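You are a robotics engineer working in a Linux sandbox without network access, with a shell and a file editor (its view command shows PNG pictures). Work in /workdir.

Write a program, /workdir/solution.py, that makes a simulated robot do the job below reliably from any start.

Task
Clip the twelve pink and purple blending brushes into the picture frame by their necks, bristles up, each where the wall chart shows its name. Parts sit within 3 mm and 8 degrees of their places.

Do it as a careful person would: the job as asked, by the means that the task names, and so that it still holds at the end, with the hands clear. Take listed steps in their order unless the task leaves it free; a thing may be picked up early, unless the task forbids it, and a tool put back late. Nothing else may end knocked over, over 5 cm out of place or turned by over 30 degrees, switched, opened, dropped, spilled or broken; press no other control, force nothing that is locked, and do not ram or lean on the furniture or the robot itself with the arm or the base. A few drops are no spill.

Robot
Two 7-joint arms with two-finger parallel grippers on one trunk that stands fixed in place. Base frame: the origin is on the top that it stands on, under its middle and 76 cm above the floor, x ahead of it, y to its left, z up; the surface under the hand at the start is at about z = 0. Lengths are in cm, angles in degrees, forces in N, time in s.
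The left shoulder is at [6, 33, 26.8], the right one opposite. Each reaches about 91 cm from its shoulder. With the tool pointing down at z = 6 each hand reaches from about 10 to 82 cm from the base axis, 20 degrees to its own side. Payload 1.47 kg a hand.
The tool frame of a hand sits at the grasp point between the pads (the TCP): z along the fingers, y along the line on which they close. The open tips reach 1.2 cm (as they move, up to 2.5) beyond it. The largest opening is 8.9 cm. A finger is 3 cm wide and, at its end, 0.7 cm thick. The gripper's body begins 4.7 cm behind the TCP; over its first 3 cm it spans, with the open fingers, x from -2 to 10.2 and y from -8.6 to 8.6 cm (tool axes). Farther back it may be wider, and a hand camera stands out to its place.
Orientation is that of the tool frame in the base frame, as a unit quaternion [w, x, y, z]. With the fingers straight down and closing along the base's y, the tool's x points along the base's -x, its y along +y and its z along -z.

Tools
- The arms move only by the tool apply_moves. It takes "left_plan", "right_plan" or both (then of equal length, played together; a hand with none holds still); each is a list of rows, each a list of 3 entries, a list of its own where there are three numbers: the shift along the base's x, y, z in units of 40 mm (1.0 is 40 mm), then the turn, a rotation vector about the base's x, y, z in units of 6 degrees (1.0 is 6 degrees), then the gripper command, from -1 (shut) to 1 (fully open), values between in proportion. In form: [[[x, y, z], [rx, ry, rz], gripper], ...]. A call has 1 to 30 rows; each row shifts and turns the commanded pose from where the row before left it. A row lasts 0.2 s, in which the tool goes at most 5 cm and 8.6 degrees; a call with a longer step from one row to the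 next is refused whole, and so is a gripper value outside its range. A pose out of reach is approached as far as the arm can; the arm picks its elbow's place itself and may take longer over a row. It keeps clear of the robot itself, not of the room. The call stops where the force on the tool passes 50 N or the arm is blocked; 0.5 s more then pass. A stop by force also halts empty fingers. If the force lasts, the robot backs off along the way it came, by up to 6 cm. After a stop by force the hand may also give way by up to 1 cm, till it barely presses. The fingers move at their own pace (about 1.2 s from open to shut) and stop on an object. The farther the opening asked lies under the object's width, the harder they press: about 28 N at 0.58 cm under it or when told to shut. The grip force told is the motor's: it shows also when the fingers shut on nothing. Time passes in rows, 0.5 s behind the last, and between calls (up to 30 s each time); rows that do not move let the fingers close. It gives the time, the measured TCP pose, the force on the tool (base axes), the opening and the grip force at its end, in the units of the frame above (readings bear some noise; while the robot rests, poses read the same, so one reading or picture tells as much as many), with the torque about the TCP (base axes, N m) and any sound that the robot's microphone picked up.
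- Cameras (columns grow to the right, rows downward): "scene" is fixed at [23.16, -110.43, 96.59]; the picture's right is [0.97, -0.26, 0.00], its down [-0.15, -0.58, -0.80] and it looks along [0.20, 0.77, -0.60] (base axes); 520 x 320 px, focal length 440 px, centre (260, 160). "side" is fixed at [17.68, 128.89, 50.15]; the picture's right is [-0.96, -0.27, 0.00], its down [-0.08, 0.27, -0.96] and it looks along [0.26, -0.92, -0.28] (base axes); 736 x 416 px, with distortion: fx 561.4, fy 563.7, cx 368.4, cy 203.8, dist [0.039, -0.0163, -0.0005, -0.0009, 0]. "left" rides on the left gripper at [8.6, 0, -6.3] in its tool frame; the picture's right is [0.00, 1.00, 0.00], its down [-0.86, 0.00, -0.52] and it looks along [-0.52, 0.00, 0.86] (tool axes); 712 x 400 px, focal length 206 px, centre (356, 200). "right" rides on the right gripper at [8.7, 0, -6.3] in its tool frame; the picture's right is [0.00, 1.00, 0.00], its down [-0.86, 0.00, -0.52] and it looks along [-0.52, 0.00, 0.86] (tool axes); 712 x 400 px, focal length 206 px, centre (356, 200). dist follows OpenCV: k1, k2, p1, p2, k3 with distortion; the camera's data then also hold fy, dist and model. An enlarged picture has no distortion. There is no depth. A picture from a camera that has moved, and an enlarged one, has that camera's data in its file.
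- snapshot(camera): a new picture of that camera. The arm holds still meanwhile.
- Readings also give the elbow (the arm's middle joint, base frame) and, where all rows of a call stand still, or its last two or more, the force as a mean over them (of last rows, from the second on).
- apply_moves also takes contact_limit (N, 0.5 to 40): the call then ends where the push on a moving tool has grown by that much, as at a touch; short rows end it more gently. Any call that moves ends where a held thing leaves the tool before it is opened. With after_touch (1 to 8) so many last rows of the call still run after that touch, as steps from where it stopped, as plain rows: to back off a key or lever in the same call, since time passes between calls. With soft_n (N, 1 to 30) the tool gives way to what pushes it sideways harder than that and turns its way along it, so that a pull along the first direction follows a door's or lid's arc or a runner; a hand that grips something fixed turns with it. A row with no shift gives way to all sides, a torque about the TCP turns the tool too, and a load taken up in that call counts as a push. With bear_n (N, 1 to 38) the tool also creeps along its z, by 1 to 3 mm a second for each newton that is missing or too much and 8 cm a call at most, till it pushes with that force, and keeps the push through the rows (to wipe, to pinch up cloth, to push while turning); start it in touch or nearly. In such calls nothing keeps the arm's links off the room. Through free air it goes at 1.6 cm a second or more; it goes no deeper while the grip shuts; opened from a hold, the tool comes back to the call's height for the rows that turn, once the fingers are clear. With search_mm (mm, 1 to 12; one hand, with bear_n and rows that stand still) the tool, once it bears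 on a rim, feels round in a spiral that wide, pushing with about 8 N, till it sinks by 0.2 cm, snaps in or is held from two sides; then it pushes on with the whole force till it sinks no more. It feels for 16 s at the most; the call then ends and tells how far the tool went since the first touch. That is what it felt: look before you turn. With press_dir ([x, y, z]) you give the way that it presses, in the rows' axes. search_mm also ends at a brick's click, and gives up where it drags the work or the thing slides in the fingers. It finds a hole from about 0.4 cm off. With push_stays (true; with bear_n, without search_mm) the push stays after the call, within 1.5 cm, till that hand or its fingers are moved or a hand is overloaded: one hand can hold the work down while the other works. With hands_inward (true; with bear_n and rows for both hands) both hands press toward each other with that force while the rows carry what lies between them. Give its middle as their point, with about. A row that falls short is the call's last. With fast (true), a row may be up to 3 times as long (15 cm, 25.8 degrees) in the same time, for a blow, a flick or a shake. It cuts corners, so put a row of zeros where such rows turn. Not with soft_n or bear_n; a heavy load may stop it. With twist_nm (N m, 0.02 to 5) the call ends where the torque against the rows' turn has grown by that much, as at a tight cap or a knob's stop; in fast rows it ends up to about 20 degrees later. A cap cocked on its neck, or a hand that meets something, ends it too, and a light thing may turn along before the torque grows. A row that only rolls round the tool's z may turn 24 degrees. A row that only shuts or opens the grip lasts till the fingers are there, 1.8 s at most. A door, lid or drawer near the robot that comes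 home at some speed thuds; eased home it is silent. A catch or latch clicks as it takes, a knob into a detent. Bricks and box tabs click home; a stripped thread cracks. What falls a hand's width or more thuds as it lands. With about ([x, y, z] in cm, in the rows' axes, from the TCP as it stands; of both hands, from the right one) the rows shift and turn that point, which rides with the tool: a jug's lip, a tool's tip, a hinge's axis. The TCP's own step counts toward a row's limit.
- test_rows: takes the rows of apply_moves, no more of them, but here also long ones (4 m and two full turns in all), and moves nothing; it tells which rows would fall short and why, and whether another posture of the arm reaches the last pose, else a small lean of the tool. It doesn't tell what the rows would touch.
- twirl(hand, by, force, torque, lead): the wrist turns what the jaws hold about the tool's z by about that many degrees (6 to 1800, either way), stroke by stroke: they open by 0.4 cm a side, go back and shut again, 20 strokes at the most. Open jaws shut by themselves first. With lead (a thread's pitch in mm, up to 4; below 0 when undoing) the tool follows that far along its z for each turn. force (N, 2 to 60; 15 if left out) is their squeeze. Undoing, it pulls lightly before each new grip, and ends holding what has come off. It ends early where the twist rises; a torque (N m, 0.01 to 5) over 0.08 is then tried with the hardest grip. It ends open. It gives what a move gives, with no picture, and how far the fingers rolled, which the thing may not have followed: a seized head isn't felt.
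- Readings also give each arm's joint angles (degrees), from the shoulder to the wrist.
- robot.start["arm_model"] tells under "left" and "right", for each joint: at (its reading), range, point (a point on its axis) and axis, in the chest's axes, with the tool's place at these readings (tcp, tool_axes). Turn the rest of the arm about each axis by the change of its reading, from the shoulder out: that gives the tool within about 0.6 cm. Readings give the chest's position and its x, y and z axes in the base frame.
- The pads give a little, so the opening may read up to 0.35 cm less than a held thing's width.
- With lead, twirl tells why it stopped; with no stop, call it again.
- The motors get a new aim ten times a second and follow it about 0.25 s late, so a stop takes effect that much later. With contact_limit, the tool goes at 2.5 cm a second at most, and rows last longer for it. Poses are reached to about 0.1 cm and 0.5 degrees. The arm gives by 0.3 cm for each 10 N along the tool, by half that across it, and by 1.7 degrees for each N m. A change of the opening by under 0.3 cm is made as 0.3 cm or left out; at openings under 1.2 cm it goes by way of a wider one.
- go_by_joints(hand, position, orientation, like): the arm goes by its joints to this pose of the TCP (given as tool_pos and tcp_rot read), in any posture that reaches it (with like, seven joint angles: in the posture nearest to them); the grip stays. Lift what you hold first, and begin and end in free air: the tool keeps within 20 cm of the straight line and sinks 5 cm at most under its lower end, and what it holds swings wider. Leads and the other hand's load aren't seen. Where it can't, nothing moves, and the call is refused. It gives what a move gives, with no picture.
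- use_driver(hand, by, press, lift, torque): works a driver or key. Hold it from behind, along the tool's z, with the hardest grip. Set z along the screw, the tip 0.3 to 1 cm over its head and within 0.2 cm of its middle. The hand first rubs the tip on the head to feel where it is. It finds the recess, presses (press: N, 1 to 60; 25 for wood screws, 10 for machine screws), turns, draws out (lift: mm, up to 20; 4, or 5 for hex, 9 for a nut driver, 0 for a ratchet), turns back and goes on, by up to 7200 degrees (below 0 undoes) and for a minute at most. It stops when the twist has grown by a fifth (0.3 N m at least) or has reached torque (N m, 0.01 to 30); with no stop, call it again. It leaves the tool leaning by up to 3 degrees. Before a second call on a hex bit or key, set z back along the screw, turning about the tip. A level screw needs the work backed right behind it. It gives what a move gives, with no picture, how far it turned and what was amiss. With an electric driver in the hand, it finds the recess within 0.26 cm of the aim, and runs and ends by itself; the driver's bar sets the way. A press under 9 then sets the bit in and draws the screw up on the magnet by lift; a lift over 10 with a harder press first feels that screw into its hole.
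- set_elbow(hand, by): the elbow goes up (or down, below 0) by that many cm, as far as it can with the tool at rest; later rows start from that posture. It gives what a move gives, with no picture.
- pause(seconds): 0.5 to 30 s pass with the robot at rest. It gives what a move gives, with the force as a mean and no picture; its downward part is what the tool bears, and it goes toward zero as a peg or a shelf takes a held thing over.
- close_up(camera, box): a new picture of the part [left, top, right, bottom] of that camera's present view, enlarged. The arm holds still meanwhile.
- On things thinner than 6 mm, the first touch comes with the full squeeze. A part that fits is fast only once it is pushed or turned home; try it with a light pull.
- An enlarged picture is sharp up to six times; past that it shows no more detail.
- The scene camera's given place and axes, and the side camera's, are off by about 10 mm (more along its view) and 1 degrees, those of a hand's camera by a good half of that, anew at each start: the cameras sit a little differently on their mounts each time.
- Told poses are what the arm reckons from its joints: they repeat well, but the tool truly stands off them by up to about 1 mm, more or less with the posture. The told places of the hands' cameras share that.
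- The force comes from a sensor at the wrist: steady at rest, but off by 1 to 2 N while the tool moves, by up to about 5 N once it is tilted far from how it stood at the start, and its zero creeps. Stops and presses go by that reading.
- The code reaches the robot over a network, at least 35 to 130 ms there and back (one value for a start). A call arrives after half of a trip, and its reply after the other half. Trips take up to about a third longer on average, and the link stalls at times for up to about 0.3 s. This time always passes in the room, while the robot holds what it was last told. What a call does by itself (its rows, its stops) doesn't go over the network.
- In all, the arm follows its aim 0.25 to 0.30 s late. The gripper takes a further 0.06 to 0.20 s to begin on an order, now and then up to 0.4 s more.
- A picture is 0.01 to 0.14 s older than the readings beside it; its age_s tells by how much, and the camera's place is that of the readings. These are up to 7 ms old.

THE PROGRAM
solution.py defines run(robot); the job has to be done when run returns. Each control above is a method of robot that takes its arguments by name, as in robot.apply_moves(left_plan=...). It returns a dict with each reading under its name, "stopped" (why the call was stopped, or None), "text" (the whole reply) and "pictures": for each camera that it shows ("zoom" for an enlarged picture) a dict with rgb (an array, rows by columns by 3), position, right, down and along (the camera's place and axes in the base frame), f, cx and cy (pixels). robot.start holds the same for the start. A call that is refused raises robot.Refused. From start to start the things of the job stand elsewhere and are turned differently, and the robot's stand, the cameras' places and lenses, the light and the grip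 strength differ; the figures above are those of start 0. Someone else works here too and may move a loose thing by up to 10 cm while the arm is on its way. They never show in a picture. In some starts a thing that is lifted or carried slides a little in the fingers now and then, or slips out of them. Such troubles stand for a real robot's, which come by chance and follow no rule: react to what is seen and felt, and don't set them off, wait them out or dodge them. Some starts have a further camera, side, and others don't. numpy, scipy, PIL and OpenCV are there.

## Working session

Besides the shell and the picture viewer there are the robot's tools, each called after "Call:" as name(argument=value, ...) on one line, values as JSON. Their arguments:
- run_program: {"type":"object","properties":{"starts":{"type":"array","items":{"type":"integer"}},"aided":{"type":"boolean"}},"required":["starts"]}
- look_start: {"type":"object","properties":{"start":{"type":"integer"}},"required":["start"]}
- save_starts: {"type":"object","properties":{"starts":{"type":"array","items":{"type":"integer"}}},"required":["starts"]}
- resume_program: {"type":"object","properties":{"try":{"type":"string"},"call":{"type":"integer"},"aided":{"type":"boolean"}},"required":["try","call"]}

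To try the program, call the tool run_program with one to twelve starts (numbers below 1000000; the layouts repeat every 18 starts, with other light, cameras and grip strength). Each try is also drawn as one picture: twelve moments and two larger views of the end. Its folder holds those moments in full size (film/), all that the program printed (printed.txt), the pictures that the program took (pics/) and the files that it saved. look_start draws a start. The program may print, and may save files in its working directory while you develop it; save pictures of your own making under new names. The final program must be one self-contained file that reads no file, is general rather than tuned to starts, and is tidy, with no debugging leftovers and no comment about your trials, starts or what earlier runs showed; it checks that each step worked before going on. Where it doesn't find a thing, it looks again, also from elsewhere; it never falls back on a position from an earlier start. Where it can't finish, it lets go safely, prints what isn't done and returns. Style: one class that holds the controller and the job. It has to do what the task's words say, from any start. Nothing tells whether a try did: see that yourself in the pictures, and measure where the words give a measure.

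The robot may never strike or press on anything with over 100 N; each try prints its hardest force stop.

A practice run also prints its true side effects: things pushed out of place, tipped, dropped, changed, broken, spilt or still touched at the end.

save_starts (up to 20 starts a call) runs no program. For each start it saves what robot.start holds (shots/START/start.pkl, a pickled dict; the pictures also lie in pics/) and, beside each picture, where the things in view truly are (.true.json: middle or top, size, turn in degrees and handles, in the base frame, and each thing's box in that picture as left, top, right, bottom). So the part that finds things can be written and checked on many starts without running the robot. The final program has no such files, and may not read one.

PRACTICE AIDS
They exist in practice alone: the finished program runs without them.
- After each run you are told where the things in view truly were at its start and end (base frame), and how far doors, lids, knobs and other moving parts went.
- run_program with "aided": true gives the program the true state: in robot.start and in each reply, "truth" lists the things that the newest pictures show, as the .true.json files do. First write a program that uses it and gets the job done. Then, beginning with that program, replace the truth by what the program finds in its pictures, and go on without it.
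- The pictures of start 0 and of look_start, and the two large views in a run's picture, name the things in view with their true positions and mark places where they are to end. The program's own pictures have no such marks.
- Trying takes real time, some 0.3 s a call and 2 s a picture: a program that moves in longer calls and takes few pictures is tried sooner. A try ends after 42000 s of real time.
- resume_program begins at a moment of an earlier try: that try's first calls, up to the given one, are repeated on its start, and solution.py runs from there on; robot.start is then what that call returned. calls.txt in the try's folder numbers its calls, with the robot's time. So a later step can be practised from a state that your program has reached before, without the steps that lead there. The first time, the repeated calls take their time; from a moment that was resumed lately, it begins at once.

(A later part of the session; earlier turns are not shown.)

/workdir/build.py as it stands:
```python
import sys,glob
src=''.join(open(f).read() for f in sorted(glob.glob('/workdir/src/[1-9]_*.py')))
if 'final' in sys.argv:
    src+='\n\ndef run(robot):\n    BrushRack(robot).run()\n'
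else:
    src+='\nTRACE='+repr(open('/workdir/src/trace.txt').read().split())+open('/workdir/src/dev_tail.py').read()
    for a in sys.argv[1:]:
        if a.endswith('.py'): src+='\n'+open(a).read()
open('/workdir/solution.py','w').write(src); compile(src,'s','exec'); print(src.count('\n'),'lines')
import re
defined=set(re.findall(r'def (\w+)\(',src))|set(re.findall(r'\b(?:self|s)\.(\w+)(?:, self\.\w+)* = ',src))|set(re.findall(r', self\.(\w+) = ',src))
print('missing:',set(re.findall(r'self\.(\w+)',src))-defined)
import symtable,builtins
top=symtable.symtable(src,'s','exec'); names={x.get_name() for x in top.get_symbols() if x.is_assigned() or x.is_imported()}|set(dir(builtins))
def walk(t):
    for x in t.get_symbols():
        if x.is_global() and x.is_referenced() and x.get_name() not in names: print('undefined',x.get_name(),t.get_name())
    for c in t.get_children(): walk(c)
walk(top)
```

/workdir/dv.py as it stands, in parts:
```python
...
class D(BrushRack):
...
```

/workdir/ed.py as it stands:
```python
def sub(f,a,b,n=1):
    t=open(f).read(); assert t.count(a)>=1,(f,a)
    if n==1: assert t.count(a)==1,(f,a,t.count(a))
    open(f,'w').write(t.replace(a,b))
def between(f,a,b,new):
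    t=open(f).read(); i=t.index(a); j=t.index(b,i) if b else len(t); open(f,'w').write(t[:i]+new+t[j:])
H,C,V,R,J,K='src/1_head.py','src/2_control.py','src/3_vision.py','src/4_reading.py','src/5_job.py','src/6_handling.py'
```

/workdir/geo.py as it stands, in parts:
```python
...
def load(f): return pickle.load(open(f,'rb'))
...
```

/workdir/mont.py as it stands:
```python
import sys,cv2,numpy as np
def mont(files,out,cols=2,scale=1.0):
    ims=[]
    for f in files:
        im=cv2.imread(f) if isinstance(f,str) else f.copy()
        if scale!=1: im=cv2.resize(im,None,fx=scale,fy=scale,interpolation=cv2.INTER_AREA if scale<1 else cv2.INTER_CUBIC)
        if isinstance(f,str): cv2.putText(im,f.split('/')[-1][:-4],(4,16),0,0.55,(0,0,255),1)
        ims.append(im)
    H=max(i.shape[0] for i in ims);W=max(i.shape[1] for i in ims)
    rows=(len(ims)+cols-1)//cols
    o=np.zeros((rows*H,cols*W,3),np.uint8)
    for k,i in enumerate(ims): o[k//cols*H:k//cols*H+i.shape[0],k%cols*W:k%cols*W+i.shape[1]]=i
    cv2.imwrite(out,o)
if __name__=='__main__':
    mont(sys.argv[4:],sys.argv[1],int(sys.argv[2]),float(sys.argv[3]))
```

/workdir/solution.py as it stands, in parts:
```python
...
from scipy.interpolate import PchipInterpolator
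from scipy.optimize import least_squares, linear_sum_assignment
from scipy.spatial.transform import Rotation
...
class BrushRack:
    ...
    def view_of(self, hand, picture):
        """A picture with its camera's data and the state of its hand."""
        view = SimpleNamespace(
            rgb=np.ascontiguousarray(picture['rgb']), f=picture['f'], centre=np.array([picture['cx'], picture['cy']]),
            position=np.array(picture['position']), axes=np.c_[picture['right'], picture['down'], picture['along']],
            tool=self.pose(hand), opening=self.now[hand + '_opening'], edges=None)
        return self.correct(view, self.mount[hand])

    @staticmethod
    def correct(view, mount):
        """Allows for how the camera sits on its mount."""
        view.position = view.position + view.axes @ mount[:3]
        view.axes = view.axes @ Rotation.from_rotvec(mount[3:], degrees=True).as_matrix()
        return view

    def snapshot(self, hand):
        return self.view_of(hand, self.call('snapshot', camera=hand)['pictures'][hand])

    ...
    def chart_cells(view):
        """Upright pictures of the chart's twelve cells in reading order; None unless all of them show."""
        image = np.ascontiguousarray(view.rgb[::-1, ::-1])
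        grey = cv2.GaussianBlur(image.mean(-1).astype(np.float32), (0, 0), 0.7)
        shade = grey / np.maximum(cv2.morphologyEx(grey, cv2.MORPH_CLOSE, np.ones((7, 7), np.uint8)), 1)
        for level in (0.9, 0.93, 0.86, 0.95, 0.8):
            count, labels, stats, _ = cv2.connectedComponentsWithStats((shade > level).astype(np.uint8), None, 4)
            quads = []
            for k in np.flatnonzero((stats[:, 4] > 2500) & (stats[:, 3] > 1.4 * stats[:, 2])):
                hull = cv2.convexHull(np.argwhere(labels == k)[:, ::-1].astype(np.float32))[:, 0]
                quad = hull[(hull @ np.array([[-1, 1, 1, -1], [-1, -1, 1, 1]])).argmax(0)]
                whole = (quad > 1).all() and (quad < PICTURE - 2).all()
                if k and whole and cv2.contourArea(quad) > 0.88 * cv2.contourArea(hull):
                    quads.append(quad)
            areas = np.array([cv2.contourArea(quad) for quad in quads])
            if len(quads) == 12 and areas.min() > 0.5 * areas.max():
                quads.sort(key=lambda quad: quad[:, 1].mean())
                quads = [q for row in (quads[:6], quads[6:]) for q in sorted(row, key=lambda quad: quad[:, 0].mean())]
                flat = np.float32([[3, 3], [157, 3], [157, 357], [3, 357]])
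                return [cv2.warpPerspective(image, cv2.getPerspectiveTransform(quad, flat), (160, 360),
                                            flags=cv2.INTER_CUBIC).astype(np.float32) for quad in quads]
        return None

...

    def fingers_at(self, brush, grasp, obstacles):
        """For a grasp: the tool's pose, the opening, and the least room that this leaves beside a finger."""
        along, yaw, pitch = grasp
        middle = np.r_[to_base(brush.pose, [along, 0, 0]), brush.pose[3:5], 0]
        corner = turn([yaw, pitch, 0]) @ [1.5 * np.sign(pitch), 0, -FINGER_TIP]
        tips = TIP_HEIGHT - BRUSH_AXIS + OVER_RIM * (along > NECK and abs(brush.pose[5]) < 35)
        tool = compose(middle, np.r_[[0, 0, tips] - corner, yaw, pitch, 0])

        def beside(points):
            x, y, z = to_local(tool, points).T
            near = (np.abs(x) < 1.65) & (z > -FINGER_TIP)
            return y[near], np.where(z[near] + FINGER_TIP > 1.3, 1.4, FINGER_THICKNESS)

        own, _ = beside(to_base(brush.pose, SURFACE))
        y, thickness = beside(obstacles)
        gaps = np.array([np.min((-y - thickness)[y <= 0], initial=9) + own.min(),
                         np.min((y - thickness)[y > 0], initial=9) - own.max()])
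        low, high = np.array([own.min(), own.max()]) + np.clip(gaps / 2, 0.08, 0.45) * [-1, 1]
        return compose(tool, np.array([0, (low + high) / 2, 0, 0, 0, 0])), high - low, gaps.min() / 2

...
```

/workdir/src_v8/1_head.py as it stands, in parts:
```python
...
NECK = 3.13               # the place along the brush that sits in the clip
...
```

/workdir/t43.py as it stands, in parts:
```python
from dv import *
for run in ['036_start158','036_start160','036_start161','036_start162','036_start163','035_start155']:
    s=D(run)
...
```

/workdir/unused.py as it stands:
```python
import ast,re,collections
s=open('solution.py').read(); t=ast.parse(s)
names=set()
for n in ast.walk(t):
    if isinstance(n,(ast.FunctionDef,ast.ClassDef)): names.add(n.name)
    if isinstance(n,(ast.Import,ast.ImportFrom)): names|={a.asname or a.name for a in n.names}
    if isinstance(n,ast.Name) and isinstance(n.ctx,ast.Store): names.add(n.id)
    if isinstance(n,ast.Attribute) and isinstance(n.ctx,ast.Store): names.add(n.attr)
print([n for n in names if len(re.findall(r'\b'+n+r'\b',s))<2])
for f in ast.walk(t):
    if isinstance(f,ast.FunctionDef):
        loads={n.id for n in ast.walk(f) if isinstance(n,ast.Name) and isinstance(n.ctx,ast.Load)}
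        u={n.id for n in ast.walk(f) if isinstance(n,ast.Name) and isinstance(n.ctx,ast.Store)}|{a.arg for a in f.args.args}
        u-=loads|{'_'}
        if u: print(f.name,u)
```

```bash
cd /workdir; cat > tmp/e4.py <<'E'
import sys; sys.path.insert(0,'/workdir')
from ed import *
sub(H,'least_squares, linear_sum_assignment','least_squares')
sub(R,'count, labels, stats, _ =','_, labels, stats, _ =')
sub(K,'    def fingers_at(self, brush,','    @staticmethod\n    def fingers_at(brush,')
E
python tmp/e4.py; python build.py final; python unused.py; cp solution.py final_v8.py; rm -rf src_v8; cp -r src src_v8; md5sum solution.py
```

```text
1634 lines
missing: set()
['__init__']
655ea655de6ba839bf23e286d2fe4523  solution.py
```

Call:
run_program(starts=[169,170,171,172,173])

```text
start 169: the program ran to its end; ended at 816 s after 707 calls; force stops 0; side effects: none; picture: runs/043_start169/film.png
truly, at the start (base frame, cm): blending brush middle [37.4, 30.5, 1.2], turned -1.0 degrees; blending brush middle [37.8, 26.9, 1.2], turned 8.0 degrees; blending brush middle [36.6, 22.6, 1.2], turned -11.0 degrees; blending brush middle [32.5, -22.9, 1.2], turned 9.0 degrees; blending brush middle [33.7, -26.0, 1.2], turned -5.0 degrees; blending brush middle [32.8, -29.4, 1.2], turned -1.0 degrees; blending brush middle [20.2, 28.8, 1.2], turned 79.0 degrees; blending brush middle [21.1, -32.0, 1.2], turned -85.0 degrees; blending brush middle [32.6, -32.3, 1.2], turned 1.0 degrees; blending brush middle [32.9, -35.3, 1.2], turned 5.0 degrees; blending brush middle [37.8, -43.0, 1.2], turned 16.0 degrees; blending brush middle [32.2, -37.9, 1.2], turned 4.0 degrees; first lower clip tongue middle [40.4, 8.4, 1.6], turned to -0.0 degrees (shut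 0.0, open 28.0); backing paper middle [50.7, 28.4, 0.1], its own corners [[49.6, 29.3, 0.3], [49.5, 27.7, 0.3], [51.9, 27.5, 0.1], [52.0, 29.0, 0.1]], 100% lying open; second lower clip tongue middle [40.5, 4.5, 1.6], turned to -0.0 degrees (shut 0.0, open 28.0); blending brush middle [37.1, 34.2, 1.2], turned -1.0 degrees
truly, at the end (base frame, cm): blending brush middle [52.6, 9.4, 2.1], turned 2.0 degrees; blending brush middle [52.7, 4.9, 2.1], turned 1.0 degrees; blending brush middle [52.8, 0.6, 2.1], turned 0.0 degrees; blending brush middle [52.8, -4.1, 2.1], turned -1.0 degrees; blending brush middle [52.7, -7.5, 2.1], turned -1.0 degrees; blending brush middle [52.6, -11.1, 2.1], turned -1.0 degrees; blending brush middle [37.3, 8.5, 2.1], turned 0.0 degrees; blending brush middle [37.5, 4.5, 2.1], turned -1.0 degrees; blending brush middle [37.4, 0.6, 2.1], turned 0.0 degrees; blending brush middle [37.6, -3.4, 2.1], turned 1.0 degrees; blending brush middle [37.6, -7.1, 2.1], turned 1.0 degrees; blending brush middle [37.3, -10.6, 2.1], turned -1.0 degrees; blank card middle [30.0, 46.5, 0.0], turned -86.0 degrees; label strip middle [31.2, -50.6, 0.1], its own corners [[29.1, -47.5, 0.1], [32.5, -54.1, 0.1], [33.3, -53.7, 0.1], [29.9, -47.1, 0.1]], 100% lying open; label strip middle [28.0, -51.3, 0.0], its own corners [[26.6, -47.8, 0.1], [28.5, -55.1, 0.1], [29.3, -54.8, 0.1], [27.5, -47.6, 0.1]], 100% lying open; label strip middle [35.8, -53.6, 0.1], its own corners [[36.3, -50.3, 0.3], [34.4, -56.6, 0.3], [35.3, -56.9, 0.3], [37.1, -50.6, 0.3]], 100% lying open
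truly, parts that move: first lower clip tongue turns from 0 (shut) to 28 (open) degrees: -0 at the start, -0 to -0 on the way, -0 at the end; second lower clip tongue turns from 0 (shut) to 28 (open) degrees: -0 at the start, -0 to -0 on the way, -0 at the end; sixth lower clip tongue turns from 0 (shut) to 28 (open) degrees: -0 at the start, -0 to -0 on the way, -0 at the end; loose clip tongue turns from 0 (shut) to 28 (open) degrees: -0 at the start, -0 to -0 on the way, -0 at the end; loose clip tongue turns from 0 (shut) to 28 (open) degrees: -0 at the start, -0 to -0 on the way, -0 at the end; loose clip tongue turns from 0 (shut) to 28 (open) degrees: -0 at the start, -0 to -0 on the way, -0 at the end; third lower clip tongue turns from 0 (shut) to 28 (open) degrees: -0 at the start, -0 to -0 on the way, -0 at the end; fourth upper clip tongue turns from 0 (shut) to 28 (open) degrees: -0 at the start, -0 to -0 on the way, -0 at the end
Clip 4: the fingers did not get the brush.
All twelve brushes are clipped in.

start 170: the program ran to its end; ended at 683 s after 626 calls; force stops 0; side effects: none; picture: runs/043_start170/film.png
truly, at the start (base frame, cm): blending brush middle [37.4, 35.5, 1.2], turned -1.0 degrees; blending brush middle [37.8, 31.9, 1.2], turned 8.0 degrees; blending brush middle [36.6, 27.6, 1.2], turned -11.0 degrees; blending brush middle [32.5, -17.9, 1.2], turned 9.0 degrees; blending brush middle [33.7, -21.0, 1.2], turned -5.0 degrees; blending brush middle [32.8, -24.4, 1.2], turned -1.0 degrees; blending brush middle [19.4, 39.0, 1.2], turned -32.0 degrees; blending brush middle [18.1, -28.3, 1.2], turned 82.0 degrees; blending brush middle [32.6, -27.3, 1.2], turned 1.0 degrees; blending brush middle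 [32.9, -30.3, 1.2], turned 5.0 degrees; blending brush middle [38.9, -39.2, 1.2], turned 33.0 degrees; blending brush middle [32.2, -32.9, 1.2], turned 4.0 degrees; first lower clip tongue middle [40.4, 13.4, 1.6], turned to -0.0 degrees (shut 0.0, open 28.0); sixth upper clip tongue middle [55.7, -6.3, 1.6], turned to -0.0 degrees (shut 0.0, open 28.0); sixth lower clip tongue middle [40.4, -5.7, 1.6], turned to -0.0 degrees (shut 0.0, open 28.0); fifth upper clip tongue middle [55.9, -2.6, 1.6], turned to -0.0 degrees (shut 0.0, open 28.0)
truly, at the end (base frame, cm): blending brush middle [52.7, 14.5, 2.1], turned 2.0 degrees; blending brush middle [52.7, 10.0, 2.1], turned 0.0 degrees; blending brush middle [52.8, 5.7, 2.1], turned 0.0 degrees; blending brush middle [52.7, 1.0, 2.1], turned -1.0 degrees; blending brush middle [52.7, -2.5, 2.1], turned 0.0 degrees; blending brush middle [52.6, -6.2, 2.1], turned -1.0 degrees; blending brush middle [37.3, 13.5, 2.1], turned -1.0 degrees; blending brush middle [37.5, 9.6, 2.1], turned -1.0 degrees; blending brush middle [37.6, 5.6, 2.1], turned 0.0 degrees; blending brush middle [37.6, 1.7, 2.1], turned 1.0 degrees; blending brush middle [37.7, -2.1, 2.1], turned 2.0 degrees; blending brush middle [37.4, -5.6, 2.1], turned -1.0 degrees; label strip middle [31.2, -45.6, 0.1], its own corners [[29.1, -42.5, 0.1], [32.5, -49.1, 0.1], [33.3, -48.7, 0.1], [29.9, -42.1, 0.1]], 100% lying open; label strip middle [35.8, -48.6, 0.1], its own corners [[36.3, -45.3, 0.3], [34.5, -51.6, 0.3], [35.3, -51.9, 0.3], [37.1, -45.6, 0.3]], 100% lying open; blank card middle [30.0, 51.5, 0.0], turned -86.0 degrees; label strip middle [28.0, -46.3, 0.0], its own corners [[26.6, -42.8, 0.1], [28.5, -50.1, 0.1], [29.3, -49.8, 0.1], [27.5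, -42.6, 0.1]], 100% lying open
truly, parts that move: first lower clip tongue turns from 0 (shut) to 28 (open) degrees: -0 at the start, -0 to -0 on the way, -0 at the end; sixth upper clip tongue turns from 0 (shut) to 28 (open) degrees: -0 at the start, -0 to -0 on the way, -0 at the end; sixth lower clip tongue turns from 0 (shut) to 28 (open) degrees: -0 at the start, -0 to -0 on the way, -0 at the end; fifth upper clip tongue turns from 0 (shut) to 28 (open) degrees: -0 at the start, -0 to -0 on the way, -0 at the end; fourth lower clip tongue turns from 0 (shut) to 28 (open) degrees: -0 at the start, -0 to -0 on the way, -0 at the end; loose clip tongue turns from 0 (shut) to 28 (open) degrees: -0 at the start, -0 to -0 on the way, -0 at the end; loose clip tongue turns from 0 (shut) to 28 (open) degrees: -0 at the start, -0 to -0 on the way, -0 at the end; loose clip tongue turns from 0 (shut) to 28 (open) degrees: -0 at the start, -0 to -0 on the way, -0 at the end
All twelve brushes are clipped in.

start 171: the program ran to its end; ended at 684 s after 628 calls; force stops 0; side effects: none; picture: runs/043_start171/film.png
truly, at the start (base frame, cm): blending brush middle [37.4, 25.5, 1.2], turned -1.0 degrees; blending brush middle [37.2, 21.8, 1.2], turned 1.0 degrees; blending brush middle [35.6, 16.1, 1.2], turned -2.0 degrees; blending brush middle [32.5, -27.9, 1.2], turned 9.0 degrees; blending brush middle [33.7, -31.0, 1.2], turned -5.0 degrees; blending brush middle [32.8, -34.4, 1.2], turned -1.0 degrees; blending brush middle [18.5, 21.0, 1.2], turned -6.0 degrees; blending brush middle [19.3, -36.1, 1.2], turned 93.0 degrees; blending brush middle [32.6, -37.3, 1.2], turned 1.0 degrees; blending brush middle [32.9, -40.3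, 1.2], turned 5.0 degrees; blending brush middle [40.2, -48.8, 1.2], turned 6.0 degrees; blending brush middle [32.2, -42.9, 1.2], turned 4.0 degrees; sixth lower clip tongue middle [40.4, -15.7, 1.6], turned to -0.0 degrees (shut 0.0, open 28.0); fifth lower clip tongue middle [40.7, -12.1, 1.6], turned to -0.0 degrees (shut 0.0, open 28.0); loose clip tongue middle [45.7, -35.5, 0.7], turned to -0.0 degrees (shut 0.0, open 28.0); backing paper middle [45.4, -37.5, 1.0], turned -178.0 degrees
truly, at the end (base frame, cm): blending brush middle [52.7, 4.5, 2.1], turned 2.0 degrees; blending brush middle [52.8, -0.1, 2.1], turned 0.0 degrees; blending brush middle [52.8, -4.4, 2.1], turned 0.0 degrees; blending brush middle [52.7, -9.0, 2.1], turned -1.0 degrees; blending brush middle [52.9, -12.5, 2.1], turned 0.0 degrees; blending brush middle [52.7, -16.2, 2.1], turned -1.0 degrees; blending brush middle [37.3, 3.5, 2.1], turned 0.0 degrees; blending brush middle [37.5, -0.4, 2.1], turned -1.0 degrees; blending brush middle [37.5, -4.4, 2.1], turned 1.0 degrees; blending brush middle [37.5, -8.3, 2.1], turned 0.0 degrees; blending brush middle [37.6, -12.2, 2.1], turned 2.0 degrees; blending brush middle [37.3, -15.7, 2.1], turned 0.0 degrees; blank card middle [30.0, 41.5, 0.0], turned -86.0 degrees; label strip middle [31.2, -55.6, 0.1], its own corners [[29.1, -52.5, 0.1], [32.5, -59.1, 0.1], [33.3, -58.7, 0.1], [29.9, -52.1, 0.1]], 100% lying open; blank card middle [29.0, 56.5, 0.0], turned -97.0 degrees; label strip middle [25.2, -54.1, 0.1], its own corners [[25.3, -50.6, 0.2], [24.2, -57.5, 0.3], [25.1, -57.6, 0.3], [26.2, -50.7, 0.2]], 100% lying open
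truly, parts that move: sixth lower clip tongue turns from 0 (shut) to 28 (open) degrees: -0 at the start, -0 to -0 on the way, -0 at the end; fifth lower clip tongue turns from 0 (shut) to 28 (open) degrees: -0 at the start, -0 to -0 on the way, -0 at the end; loose clip tongue turns from 0 (shut) to 28 (open) degrees: -0 at the start, -0 to -0 on the way, -0 at the end; fourth lower clip tongue turns from 0 (shut) to 28 (open) degrees: -0 at the start, -0 to 5.1 on the way, -0 at the end; fourth upper clip tongue turns from 0 (shut) to 28 (open) degrees: -0 at the start, -0 to -0 on the way, -0 at the end; fifth upper clip tongue turns from 0 (shut) to 28 (open) degrees: -0 at the start, -0 to -0 on the way, -0 at the end; third upper clip tongue turns from 0 (shut) to 28 (open) degrees: -0 at the start, -0 to -0 on the way, -0 at the end; sixth upper clip tongue turns from 0 (shut) to 28 (open) degrees: -0 at the start, -0 to -0 on the way, -0 at the end
All twelve brushes are clipped in.

start 172: the program ran to its end; ended at 817 s after 715 calls; force stops 0; side effects: none; picture: runs/043_start172/film.png
truly, at the start (base frame, cm): blending brush middle [37.4, 35.5, 1.2], turned -1.0 degrees; blending brush middle [37.8, 31.9, 1.2], turned 8.0 degrees; blending brush middle [36.6, 27.6, 1.2], turned -11.0 degrees; blending brush middle [32.5, -17.9, 1.2], turned 9.0 degrees; blending brush middle [33.7, -21.0, 1.2], turned -5.0 degrees; blending brush middle [32.8, -24.4, 1.2], turned -1.0 degrees; blending brush middle [21.8, 37.3, 1.2], turned -97.0 degrees; blending brush middle [18.7, -29.0, 1.2], turned -100.0 degrees; blending brush middle [32.6, -27.3, 1.2], turned 1.0 degrees; blending brush middle [32.9, -30.3, 1.2], turned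 5.0 degrees; blending brush middle [37.6, -39.1, 1.2], turned 8.0 degrees; blending brush middle [32.2, -32.9, 1.2], turned 4.0 degrees; sixth lower clip tongue middle [40.4, -5.7, 1.6], turned to -0.0 degrees (shut 0.0, open 28.0); fifth lower clip tongue middle [40.7, -2.1, 1.6], turned to -0.0 degrees (shut 0.0, open 28.0); sixth upper clip tongue middle [55.7, -6.3, 1.6], turned to -0.0 degrees (shut 0.0, open 28.0); fourth lower clip tongue middle [40.6, 1.6, 1.6], turned to -0.0 degrees (shut 0.0, open 28.0)
truly, at the end (base frame, cm): blending brush middle [52.6, 14.6, 2.1], turned 2.0 degrees; blending brush middle [52.6, 10.2, 2.1], turned 1.0 degrees; blending brush middle [52.8, 5.8, 2.1], turned 0.0 degrees; blending brush middle [52.9, 1.1, 2.1], turned -1.0 degrees; blending brush middle [52.8, -2.4, 2.1], turned 0.0 degrees; blending brush middle [52.8, -6.2, 2.1], turned 0.0 degrees; blending brush middle [37.3, 13.6, 2.1], turned 0.0 degrees; blending brush middle [37.6, 9.6, 2.1], turned 0.0 degrees; blending brush middle [37.4, 5.5, 2.1], turned 1.0 degrees; blending brush middle [37.6, 1.6, 2.1], turned 2.0 degrees; blending brush middle [37.6, -2.1, 2.1], turned 2.0 degrees; blending brush middle [37.4, -5.7, 2.1], turned 0.0 degrees; label strip middle [31.2, -45.6, 0.1], its own corners [[29.1, -42.5, 0.1], [32.5, -49.1, 0.1], [33.3, -48.7, 0.1], [29.9, -42.1, 0.1]], 100% lying open; label strip middle [35.8, -48.6, 0.1], its own corners [[36.3, -45.3, 0.3], [34.5, -51.6, 0.3], [35.3, -51.9, 0.3], [37.1, -45.6, 0.3]], 100% lying open; label strip middle [28.0, -46.3, 0.0], its own corners [[26.6, -42.8, 0.1], [28.5, -50.1, 0.1], [29.3, -49.8, 0.1], [27.5, -42.6, 0.1]], 100% lying open; blank card middle [28.8, 50.3, 0.0], turned -80.0 degrees
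truly, parts that move: sixth lower clip tongue turns from 0 (shut) to 28 (open) degrees: -0 at the start, -0 to -0 on the way, -0 at the end; fifth lower clip tongue turns from 0 (shut) to 28 (open) degrees: -0 at the start, -0 to -0 on the way, -0 at the end; sixth upper clip tongue turns from 0 (shut) to 28 (open) degrees: -0 at the start, -0 to -0 on the way, -0 at the end; fourth lower clip tongue turns from 0 (shut) to 28 (open) degrees: -0 at the start, -0 to -0 on the way, -0 at the end; loose clip tongue turns from 0 (shut) to 28 (open) degrees: -0 at the start, -0 to -0 on the way, -0 at the end; loose clip tongue turns from 0 (shut) to 28 (open) degrees: -0 at the start, -0 to -0 on the way, -0 at the end; loose clip tongue turns from 0 (shut) to 28 (open) degrees: -0 at the start, -0 to -0 on the way, -0 at the end; first lower clip tongue turns from 0 (shut) to 28 (open) degrees: -0 at the start, -0 to -0 on the way, -0 at the end
Clip 1: the brush does not lie flat in the fingers.
All twelve brushes are clipped in.

start 173: the program ran to its end; ended at 816 s after 900 calls; force stops 0; side effects: none; picture: runs/043_start173/film.png
truly, at the start (base frame, cm): blending brush middle [32.4, 30.5, 1.2], turned -1.0 degrees; blending brush middle [32.7, 26.9, 1.2], turned 8.0 degrees; blending brush middle [31.6, 22.6, 1.2], turned -11.0 degrees; blending brush middle [27.5, -22.9, 1.2], turned 9.0 degrees; blending brush middle [28.7, -26.0, 1.2], turned -5.0 degrees; blending brush middle [27.8, -29.4, 1.2], turned -1.0 degrees; blending brush middle [17.8, 30.8, 1.2], turned -89.0 degrees; blending brush middle [15.2, -35.4, 1.2], turned -94.0 degrees; blending brush middle [27.6, -32.3, 1.2], turned 1.0 degrees; blending brush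 middle [27.9, -35.3, 1.2], turned 5.0 degrees; blending brush middle [29.3, -42.7, 1.2], turned 20.0 degrees; blending brush middle [27.2, -37.9, 1.2], turned 4.0 degrees; sixth upper clip tongue middle [50.7, -11.3, 1.6], turned to -0.0 degrees (shut 0.0, open 28.0); fifth upper clip tongue middle [50.9, -7.6, 1.6], turned to -0.0 degrees (shut 0.0, open 28.0); sixth lower clip tongue middle [35.4, -10.7, 1.6], turned to -0.0 degrees (shut 0.0, open 28.0); fifth lower clip tongue middle [35.7, -7.1, 1.6], turned to -0.0 degrees (shut 0.0, open 28.0)
truly, at the end (base frame, cm): blending brush middle [47.7, 9.7, 2.1], turned 3.0 degrees; blending brush middle [47.6, 5.1, 2.1], turned 1.0 degrees; blending brush middle [47.8, 0.9, 2.1], turned 0.0 degrees; blending brush middle [47.7, -3.8, 2.1], turned -1.0 degrees; blending brush middle [47.8, -7.3, 2.1], turned 0.0 degrees; blending brush middle [47.6, -11.1, 2.1], turned 0.0 degrees; blending brush middle [32.4, 8.6, 2.1], turned 1.0 degrees; blending brush middle [32.4, 4.7, 2.1], turned -1.0 degrees; blending brush middle [32.4, 0.7, 2.1], turned 1.0 degrees; blending brush middle [32.5, -3.3, 2.1], turned 1.0 degrees; blending brush middle [32.6, -6.8, 2.1], turned 3.0 degrees; blending brush middle [32.3, -10.6, 2.1], turned -2.0 degrees; label strip middle [30.8, -53.6, 0.1], its own corners [[31.3, -50.3, 0.3], [29.5, -56.6, 0.3], [30.3, -56.9, 0.3], [32.1, -50.6, 0.3]], 100% lying open; label strip middle [26.2, -50.6, 0.1], its own corners [[24.1, -47.5, 0.1], [27.5, -54.1, 0.1], [28.3, -53.7, 0.1], [24.9, -47.1, 0.1]], 100% lying open; blank card middle [25.0, 46.5, 0.0], turned -86.0 degrees; label strip middle [23.0, -51.3, 0.0], its own corners [[21.7, -47.8, 0.1], [23.5, -55.0, 0.1], [24.3, -54.8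, 0.1], [22.5, -47.6, 0.1]], 100% lying open
truly, parts that move: sixth upper clip tongue turns from 0 (shut) to 28 (open) degrees: -0 at the start, -0 to -0 on the way, -0 at the end; fifth upper clip tongue turns from 0 (shut) to 28 (open) degrees: -0 at the start, -0 to -0 on the way, -0 at the end; sixth lower clip tongue turns from 0 (shut) to 28 (open) degrees: -0 at the start, -0 to -0 on the way, -0 at the end; fifth lower clip tongue turns from 0 (shut) to 28 (open) degrees: -0 at the start, -0 to 10.5 on the way, -0 at the end; loose clip tongue turns from 0 (shut) to 28 (open) degrees: -0 at the start, -0 to -0 on the way, -0 at the end; loose clip tongue turns from 0 (shut) to 28 (open) degrees: -0 at the start, -0 to -0 on the way, -0 at the end; loose clip tongue turns from 0 (shut) to 28 (open) degrees: -0 at the start, -0 to -0 on the way, -0 at the end; loose clip tongue turns from 0 (shut) to 28 (open) degrees: -0 at the start, -0 to -0 on the way, -0 at the end
Clip 7: the brush has tipped in the fingers.
All twelve brushes are clipped in.
```

```bash
cd /workdir; ls runs/043_start172 runs/043_start172/pics | head -24; ls runs/043_start172/pics | wc -l; sed -n 1,3p runs/043_start172/calls.txt | cut -c1-200; python - <<'E'
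import json
t=json.load(open('shots/162/pics/000_right.true.json'))
t=t if isinstance(t,list) else list(t.values())[0]
import collections
print(collections.Counter(x['name'] for x in t))
print([x for x in t if x['name']=='blending brush'][0]); print([x for x in t if 'tongue' in x['name']][0]); print([x for x in t if 'frame' in x['name']][:1])
E
```

```text
runs/043_start172:
calls.txt
film
film.png
pics
printed.txt
solution.py

runs/043_start172/pics:
000_left.json
000_left.png
000_right.json
000_right.png
000_scene.json
000_scene.png
000_side.json
000_side.png
006_right.json
006_right.png
007_zoom.json
007_zoom.png
012_right.json
012_right.png
015_right.json
394
1 0.2 s test_rows
2 6.0 s apply_moves
3 6.1 s test_rowsTraceback (most recent call last):
  File "<stdin>", line 5, in <module>
TypeError: 'float' object is not iterable
```

View /workdir/start0/pics/000_right.png

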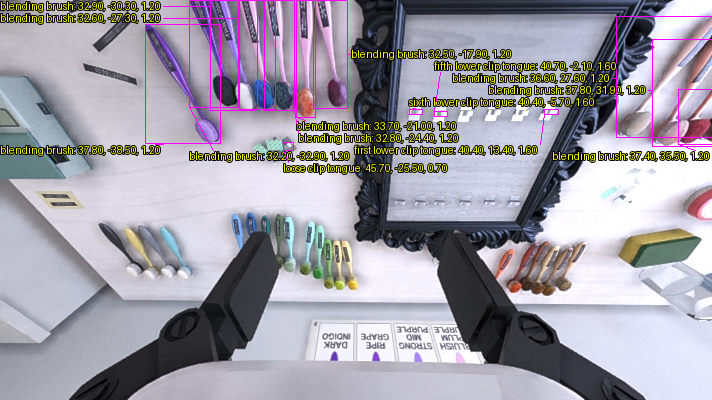

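```bash
cd /workdir; cat > t47.py <<'E'
from dv import *
O='first second third fourth fifth sixth'.split()
A=[]
for p in sorted(glob.glob('runs/0[34]*/dev.pkl')):
    run=p.split('/')[1]
    if run<'035' or run[:3] in('037','038') or run in('036_start162','039_start162'): continue
    s=D(run); T={}; B=[]
    last=[d for d in s.V if d['tag'].startswith('sight')][-12:]
    for d in last:
        for t in d['truth'] or []:
            if 'tongue' in t['name'] and 'loose' not in t['name']:
                w=t['name'].split(); T[O.index(w[0])+6*(w[1]=='lower')]=np.array(t['centre'])
            if t['name']=='blending brush': B.append([*t['centre'],t['yaw']])
    B=np.array(B)
    for k,c in T.items():
        N=B[:,:2]+NECK*np.c_[np.cos(np.radians(B[:,3])),np.sin(np.radians(B[:,3]))]
        dist=np.linalg.norm(N-c[:2],axis=1); j=np.flatnonzero(dist<dist.min()+0.3)[-1]
        A.append((k,*(N[j]-c[:2]),*(B[j,:2]+[NECK,0]-c[:2]),B[j,3]-s.clips[k][3]-s.frame[3],int(run[-3:])))
A=np.array(A); print(len(A)); print('mean',A[:,1:6].mean(0),'sd',A[:,1:6].std(0))
for k in range(12):
    a=A[A[:,0]==k]
    if len(a): print(k,len(a),a[:,1:6].mean(0),a[:,1:6].std(0))
e=A[:,1:3]-A[:,1:3].mean(0); r=np.linalg.norm(e,axis=1); print(np.percentile(r,[50,90,99,100])); print(A[np.argsort(-r)[:8]])
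E
python t47.py; cat runs/043_start172/printed.txt; python - <<'E'
import glob,cv2,numpy as np
from mont import mont
f=sorted(glob.glob('runs/043_start172/pics/*.png'))
f=[x for x in f if 'scene' not in x and 'side' not in x]
print([ (i,x.split('/')[-1][:-4]) for i,x in enumerate(f)][36:58])
ims=[]
for x in f[38:50]:
    im=cv2.imread(x); cv2.putText(im,x.split('/')[-1],(4,22),0,0.8,(0,0,255),2); ims.append(im)
mont(ims,'tmp/m.png',4,0.6)
E
```

```text
144
mean [0.   0.05 0.   0.03 0.03] sd [0.08 0.08 0.08 0.08 0.65]
0 18 [-0.02  0.09 -0.02 -0.01 -0.68] [0.05 0.08 0.05 0.08 0.45]
5 18 [-0.    0.07 -0.    0.08  0.18] [0.06 0.08 0.06 0.07 0.58]
6 18 [0.02 0.02 0.02 0.03 0.26] [0.09 0.05 0.09 0.06 0.65]
7 18 [-0.02  0.05 -0.02  0.1   0.68] [0.08 0.1  0.08 0.07 0.57]
8 18 [0.02 0.05 0.02 0.02 0.12] [0.09 0.08 0.09 0.09 0.41]
9 18 [-0.03  0.05 -0.03  0.02  0.07] [0.06 0.07 0.06 0.07 0.41]
10 18 [ 0.05  0.04  0.05 -0.03 -0.57] [0.07 0.06 0.07 0.06 0.37]
11 18 [-0.    0.02 -0.    0.06  0.18] [0.06 0.06 0.06 0.07 0.43]
[0.09 0.16 0.31 0.38]
[[  7.     0.23   0.35   0.23   0.3    1.99 149.  ]
 [  8.    -0.27  -0.15  -0.27  -0.2    0.15 154.  ]
 [  0.    -0.07   0.31  -0.07   0.2    0.54 152.  ]
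 [  6.     0.23   0.     0.23   0.     0.6  163.  ]
 [  5.    -0.07   0.25  -0.07   0.2    0.77 162.  ]
 [  6.     0.13  -0.1    0.13  -0.1    0.41 159.  ]
 [ 10.     0.03  -0.15   0.03  -0.2   -0.9  163.  ]
 [  0.    -0.07   0.21  -0.07   0.1   -0.47 167.  ]]
Clip 1: the brush does not lie flat in the fingers.
All twelve brushes are clipped in.
[(36, '108_zoom'), (37, '109_zoom'), (38, '110_zoom'), (39, '111_zoom'), (40, '114_right'), (41, '115_zoom'), (42, '119_left'), (43, '122_right'), (44, '132_zoom'), (45, '139_zoom'), (46, '149_zoom'), (47, '153_zoom'), (48, '156_zoom'), (49, '160_zoom'), (50, '163_zoom'), (51, '170_zoom'), (52, '175_zoom'), (53, '191_left'), (54, '192_zoom'), (55, '196_zoom'), (56, '202_zoom'), (57, '205_zoom')]
```

View /workdir/tmp/m.png

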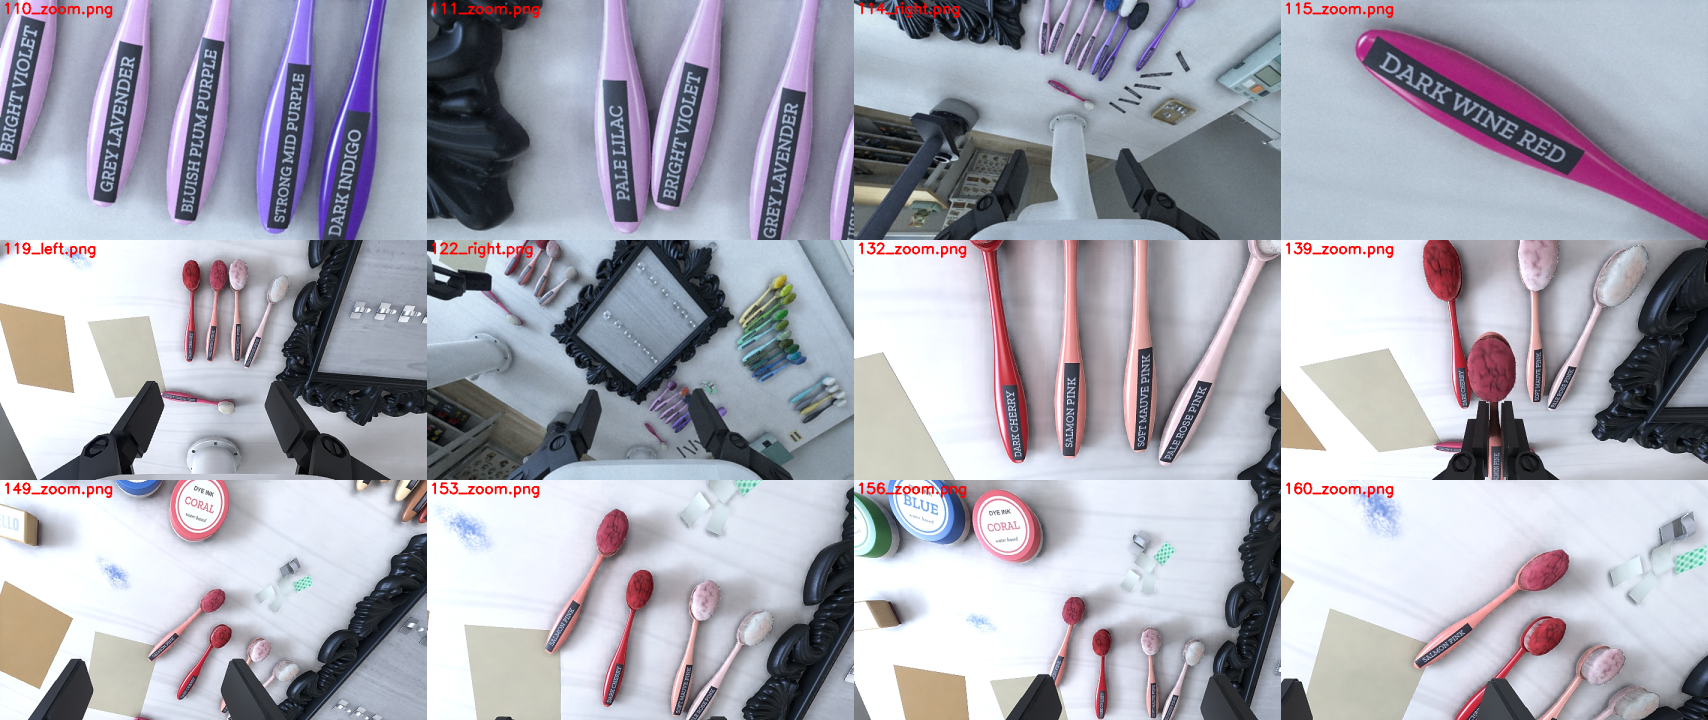

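```bash
cd /workdir && md5sum solution.py final_v8.py && wc -l solution.py && ls && grep -n "slack\|def inspect\|def check_all\|def advance" solution.py
```

```text
655ea655de6ba839bf23e286d2fe4523  solution.py
655ea655de6ba839bf23e286d2fe4523  final_v8.py
1634 solution.py
base.txt
build.py
cal1.py
det1.py
det2.py
dev_base.py
dv.py
ed.py
final_v8.py
geo.py
lg.sh
mkresume.py
mod1.py
mont.py
pics
runs
shots
show.py
solution.py
src
src_v1
src_v2
src_v3
src_v4
src_v5
src_v6
src_v7
src_v8
st.py
start0
t1.py
t10.py
t11.py
t12.py
t13.py
t14.py
t15.py
t16.py
t17.py
t18.py
t19.py
t2.py
t20.py
t21.py
t22.py
t23.py
t24.py
t25.py
t26.py
t27.py
t28.py
t29.py
t3.py
t30.py
t31.py
t32.py
t33.py
t34.py
t35.py
t36.py
t37.py
t38.py
t39.py
t4.py
t40.py
t41.py
t42.py
t43.py
t44.py
t45.py
t46.py
t47.py
t5.py
t6.py
t7.py
t8.py
t9.py
tmp
tv.py
unused.py
1394:    def is_seated(self, index, pose, slack):
1396:        return np.hypot(along, across) < slack and abs(yaw) < 15 * slack
1511:    def inspect(self, hand, index, slack):
1518:        require(seen and self.is_seated(index, brush.pose, slack), 'the brush does not sit in its place')
1533:    def advance(self, index, brush):
1585:    def check_all(self):
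```

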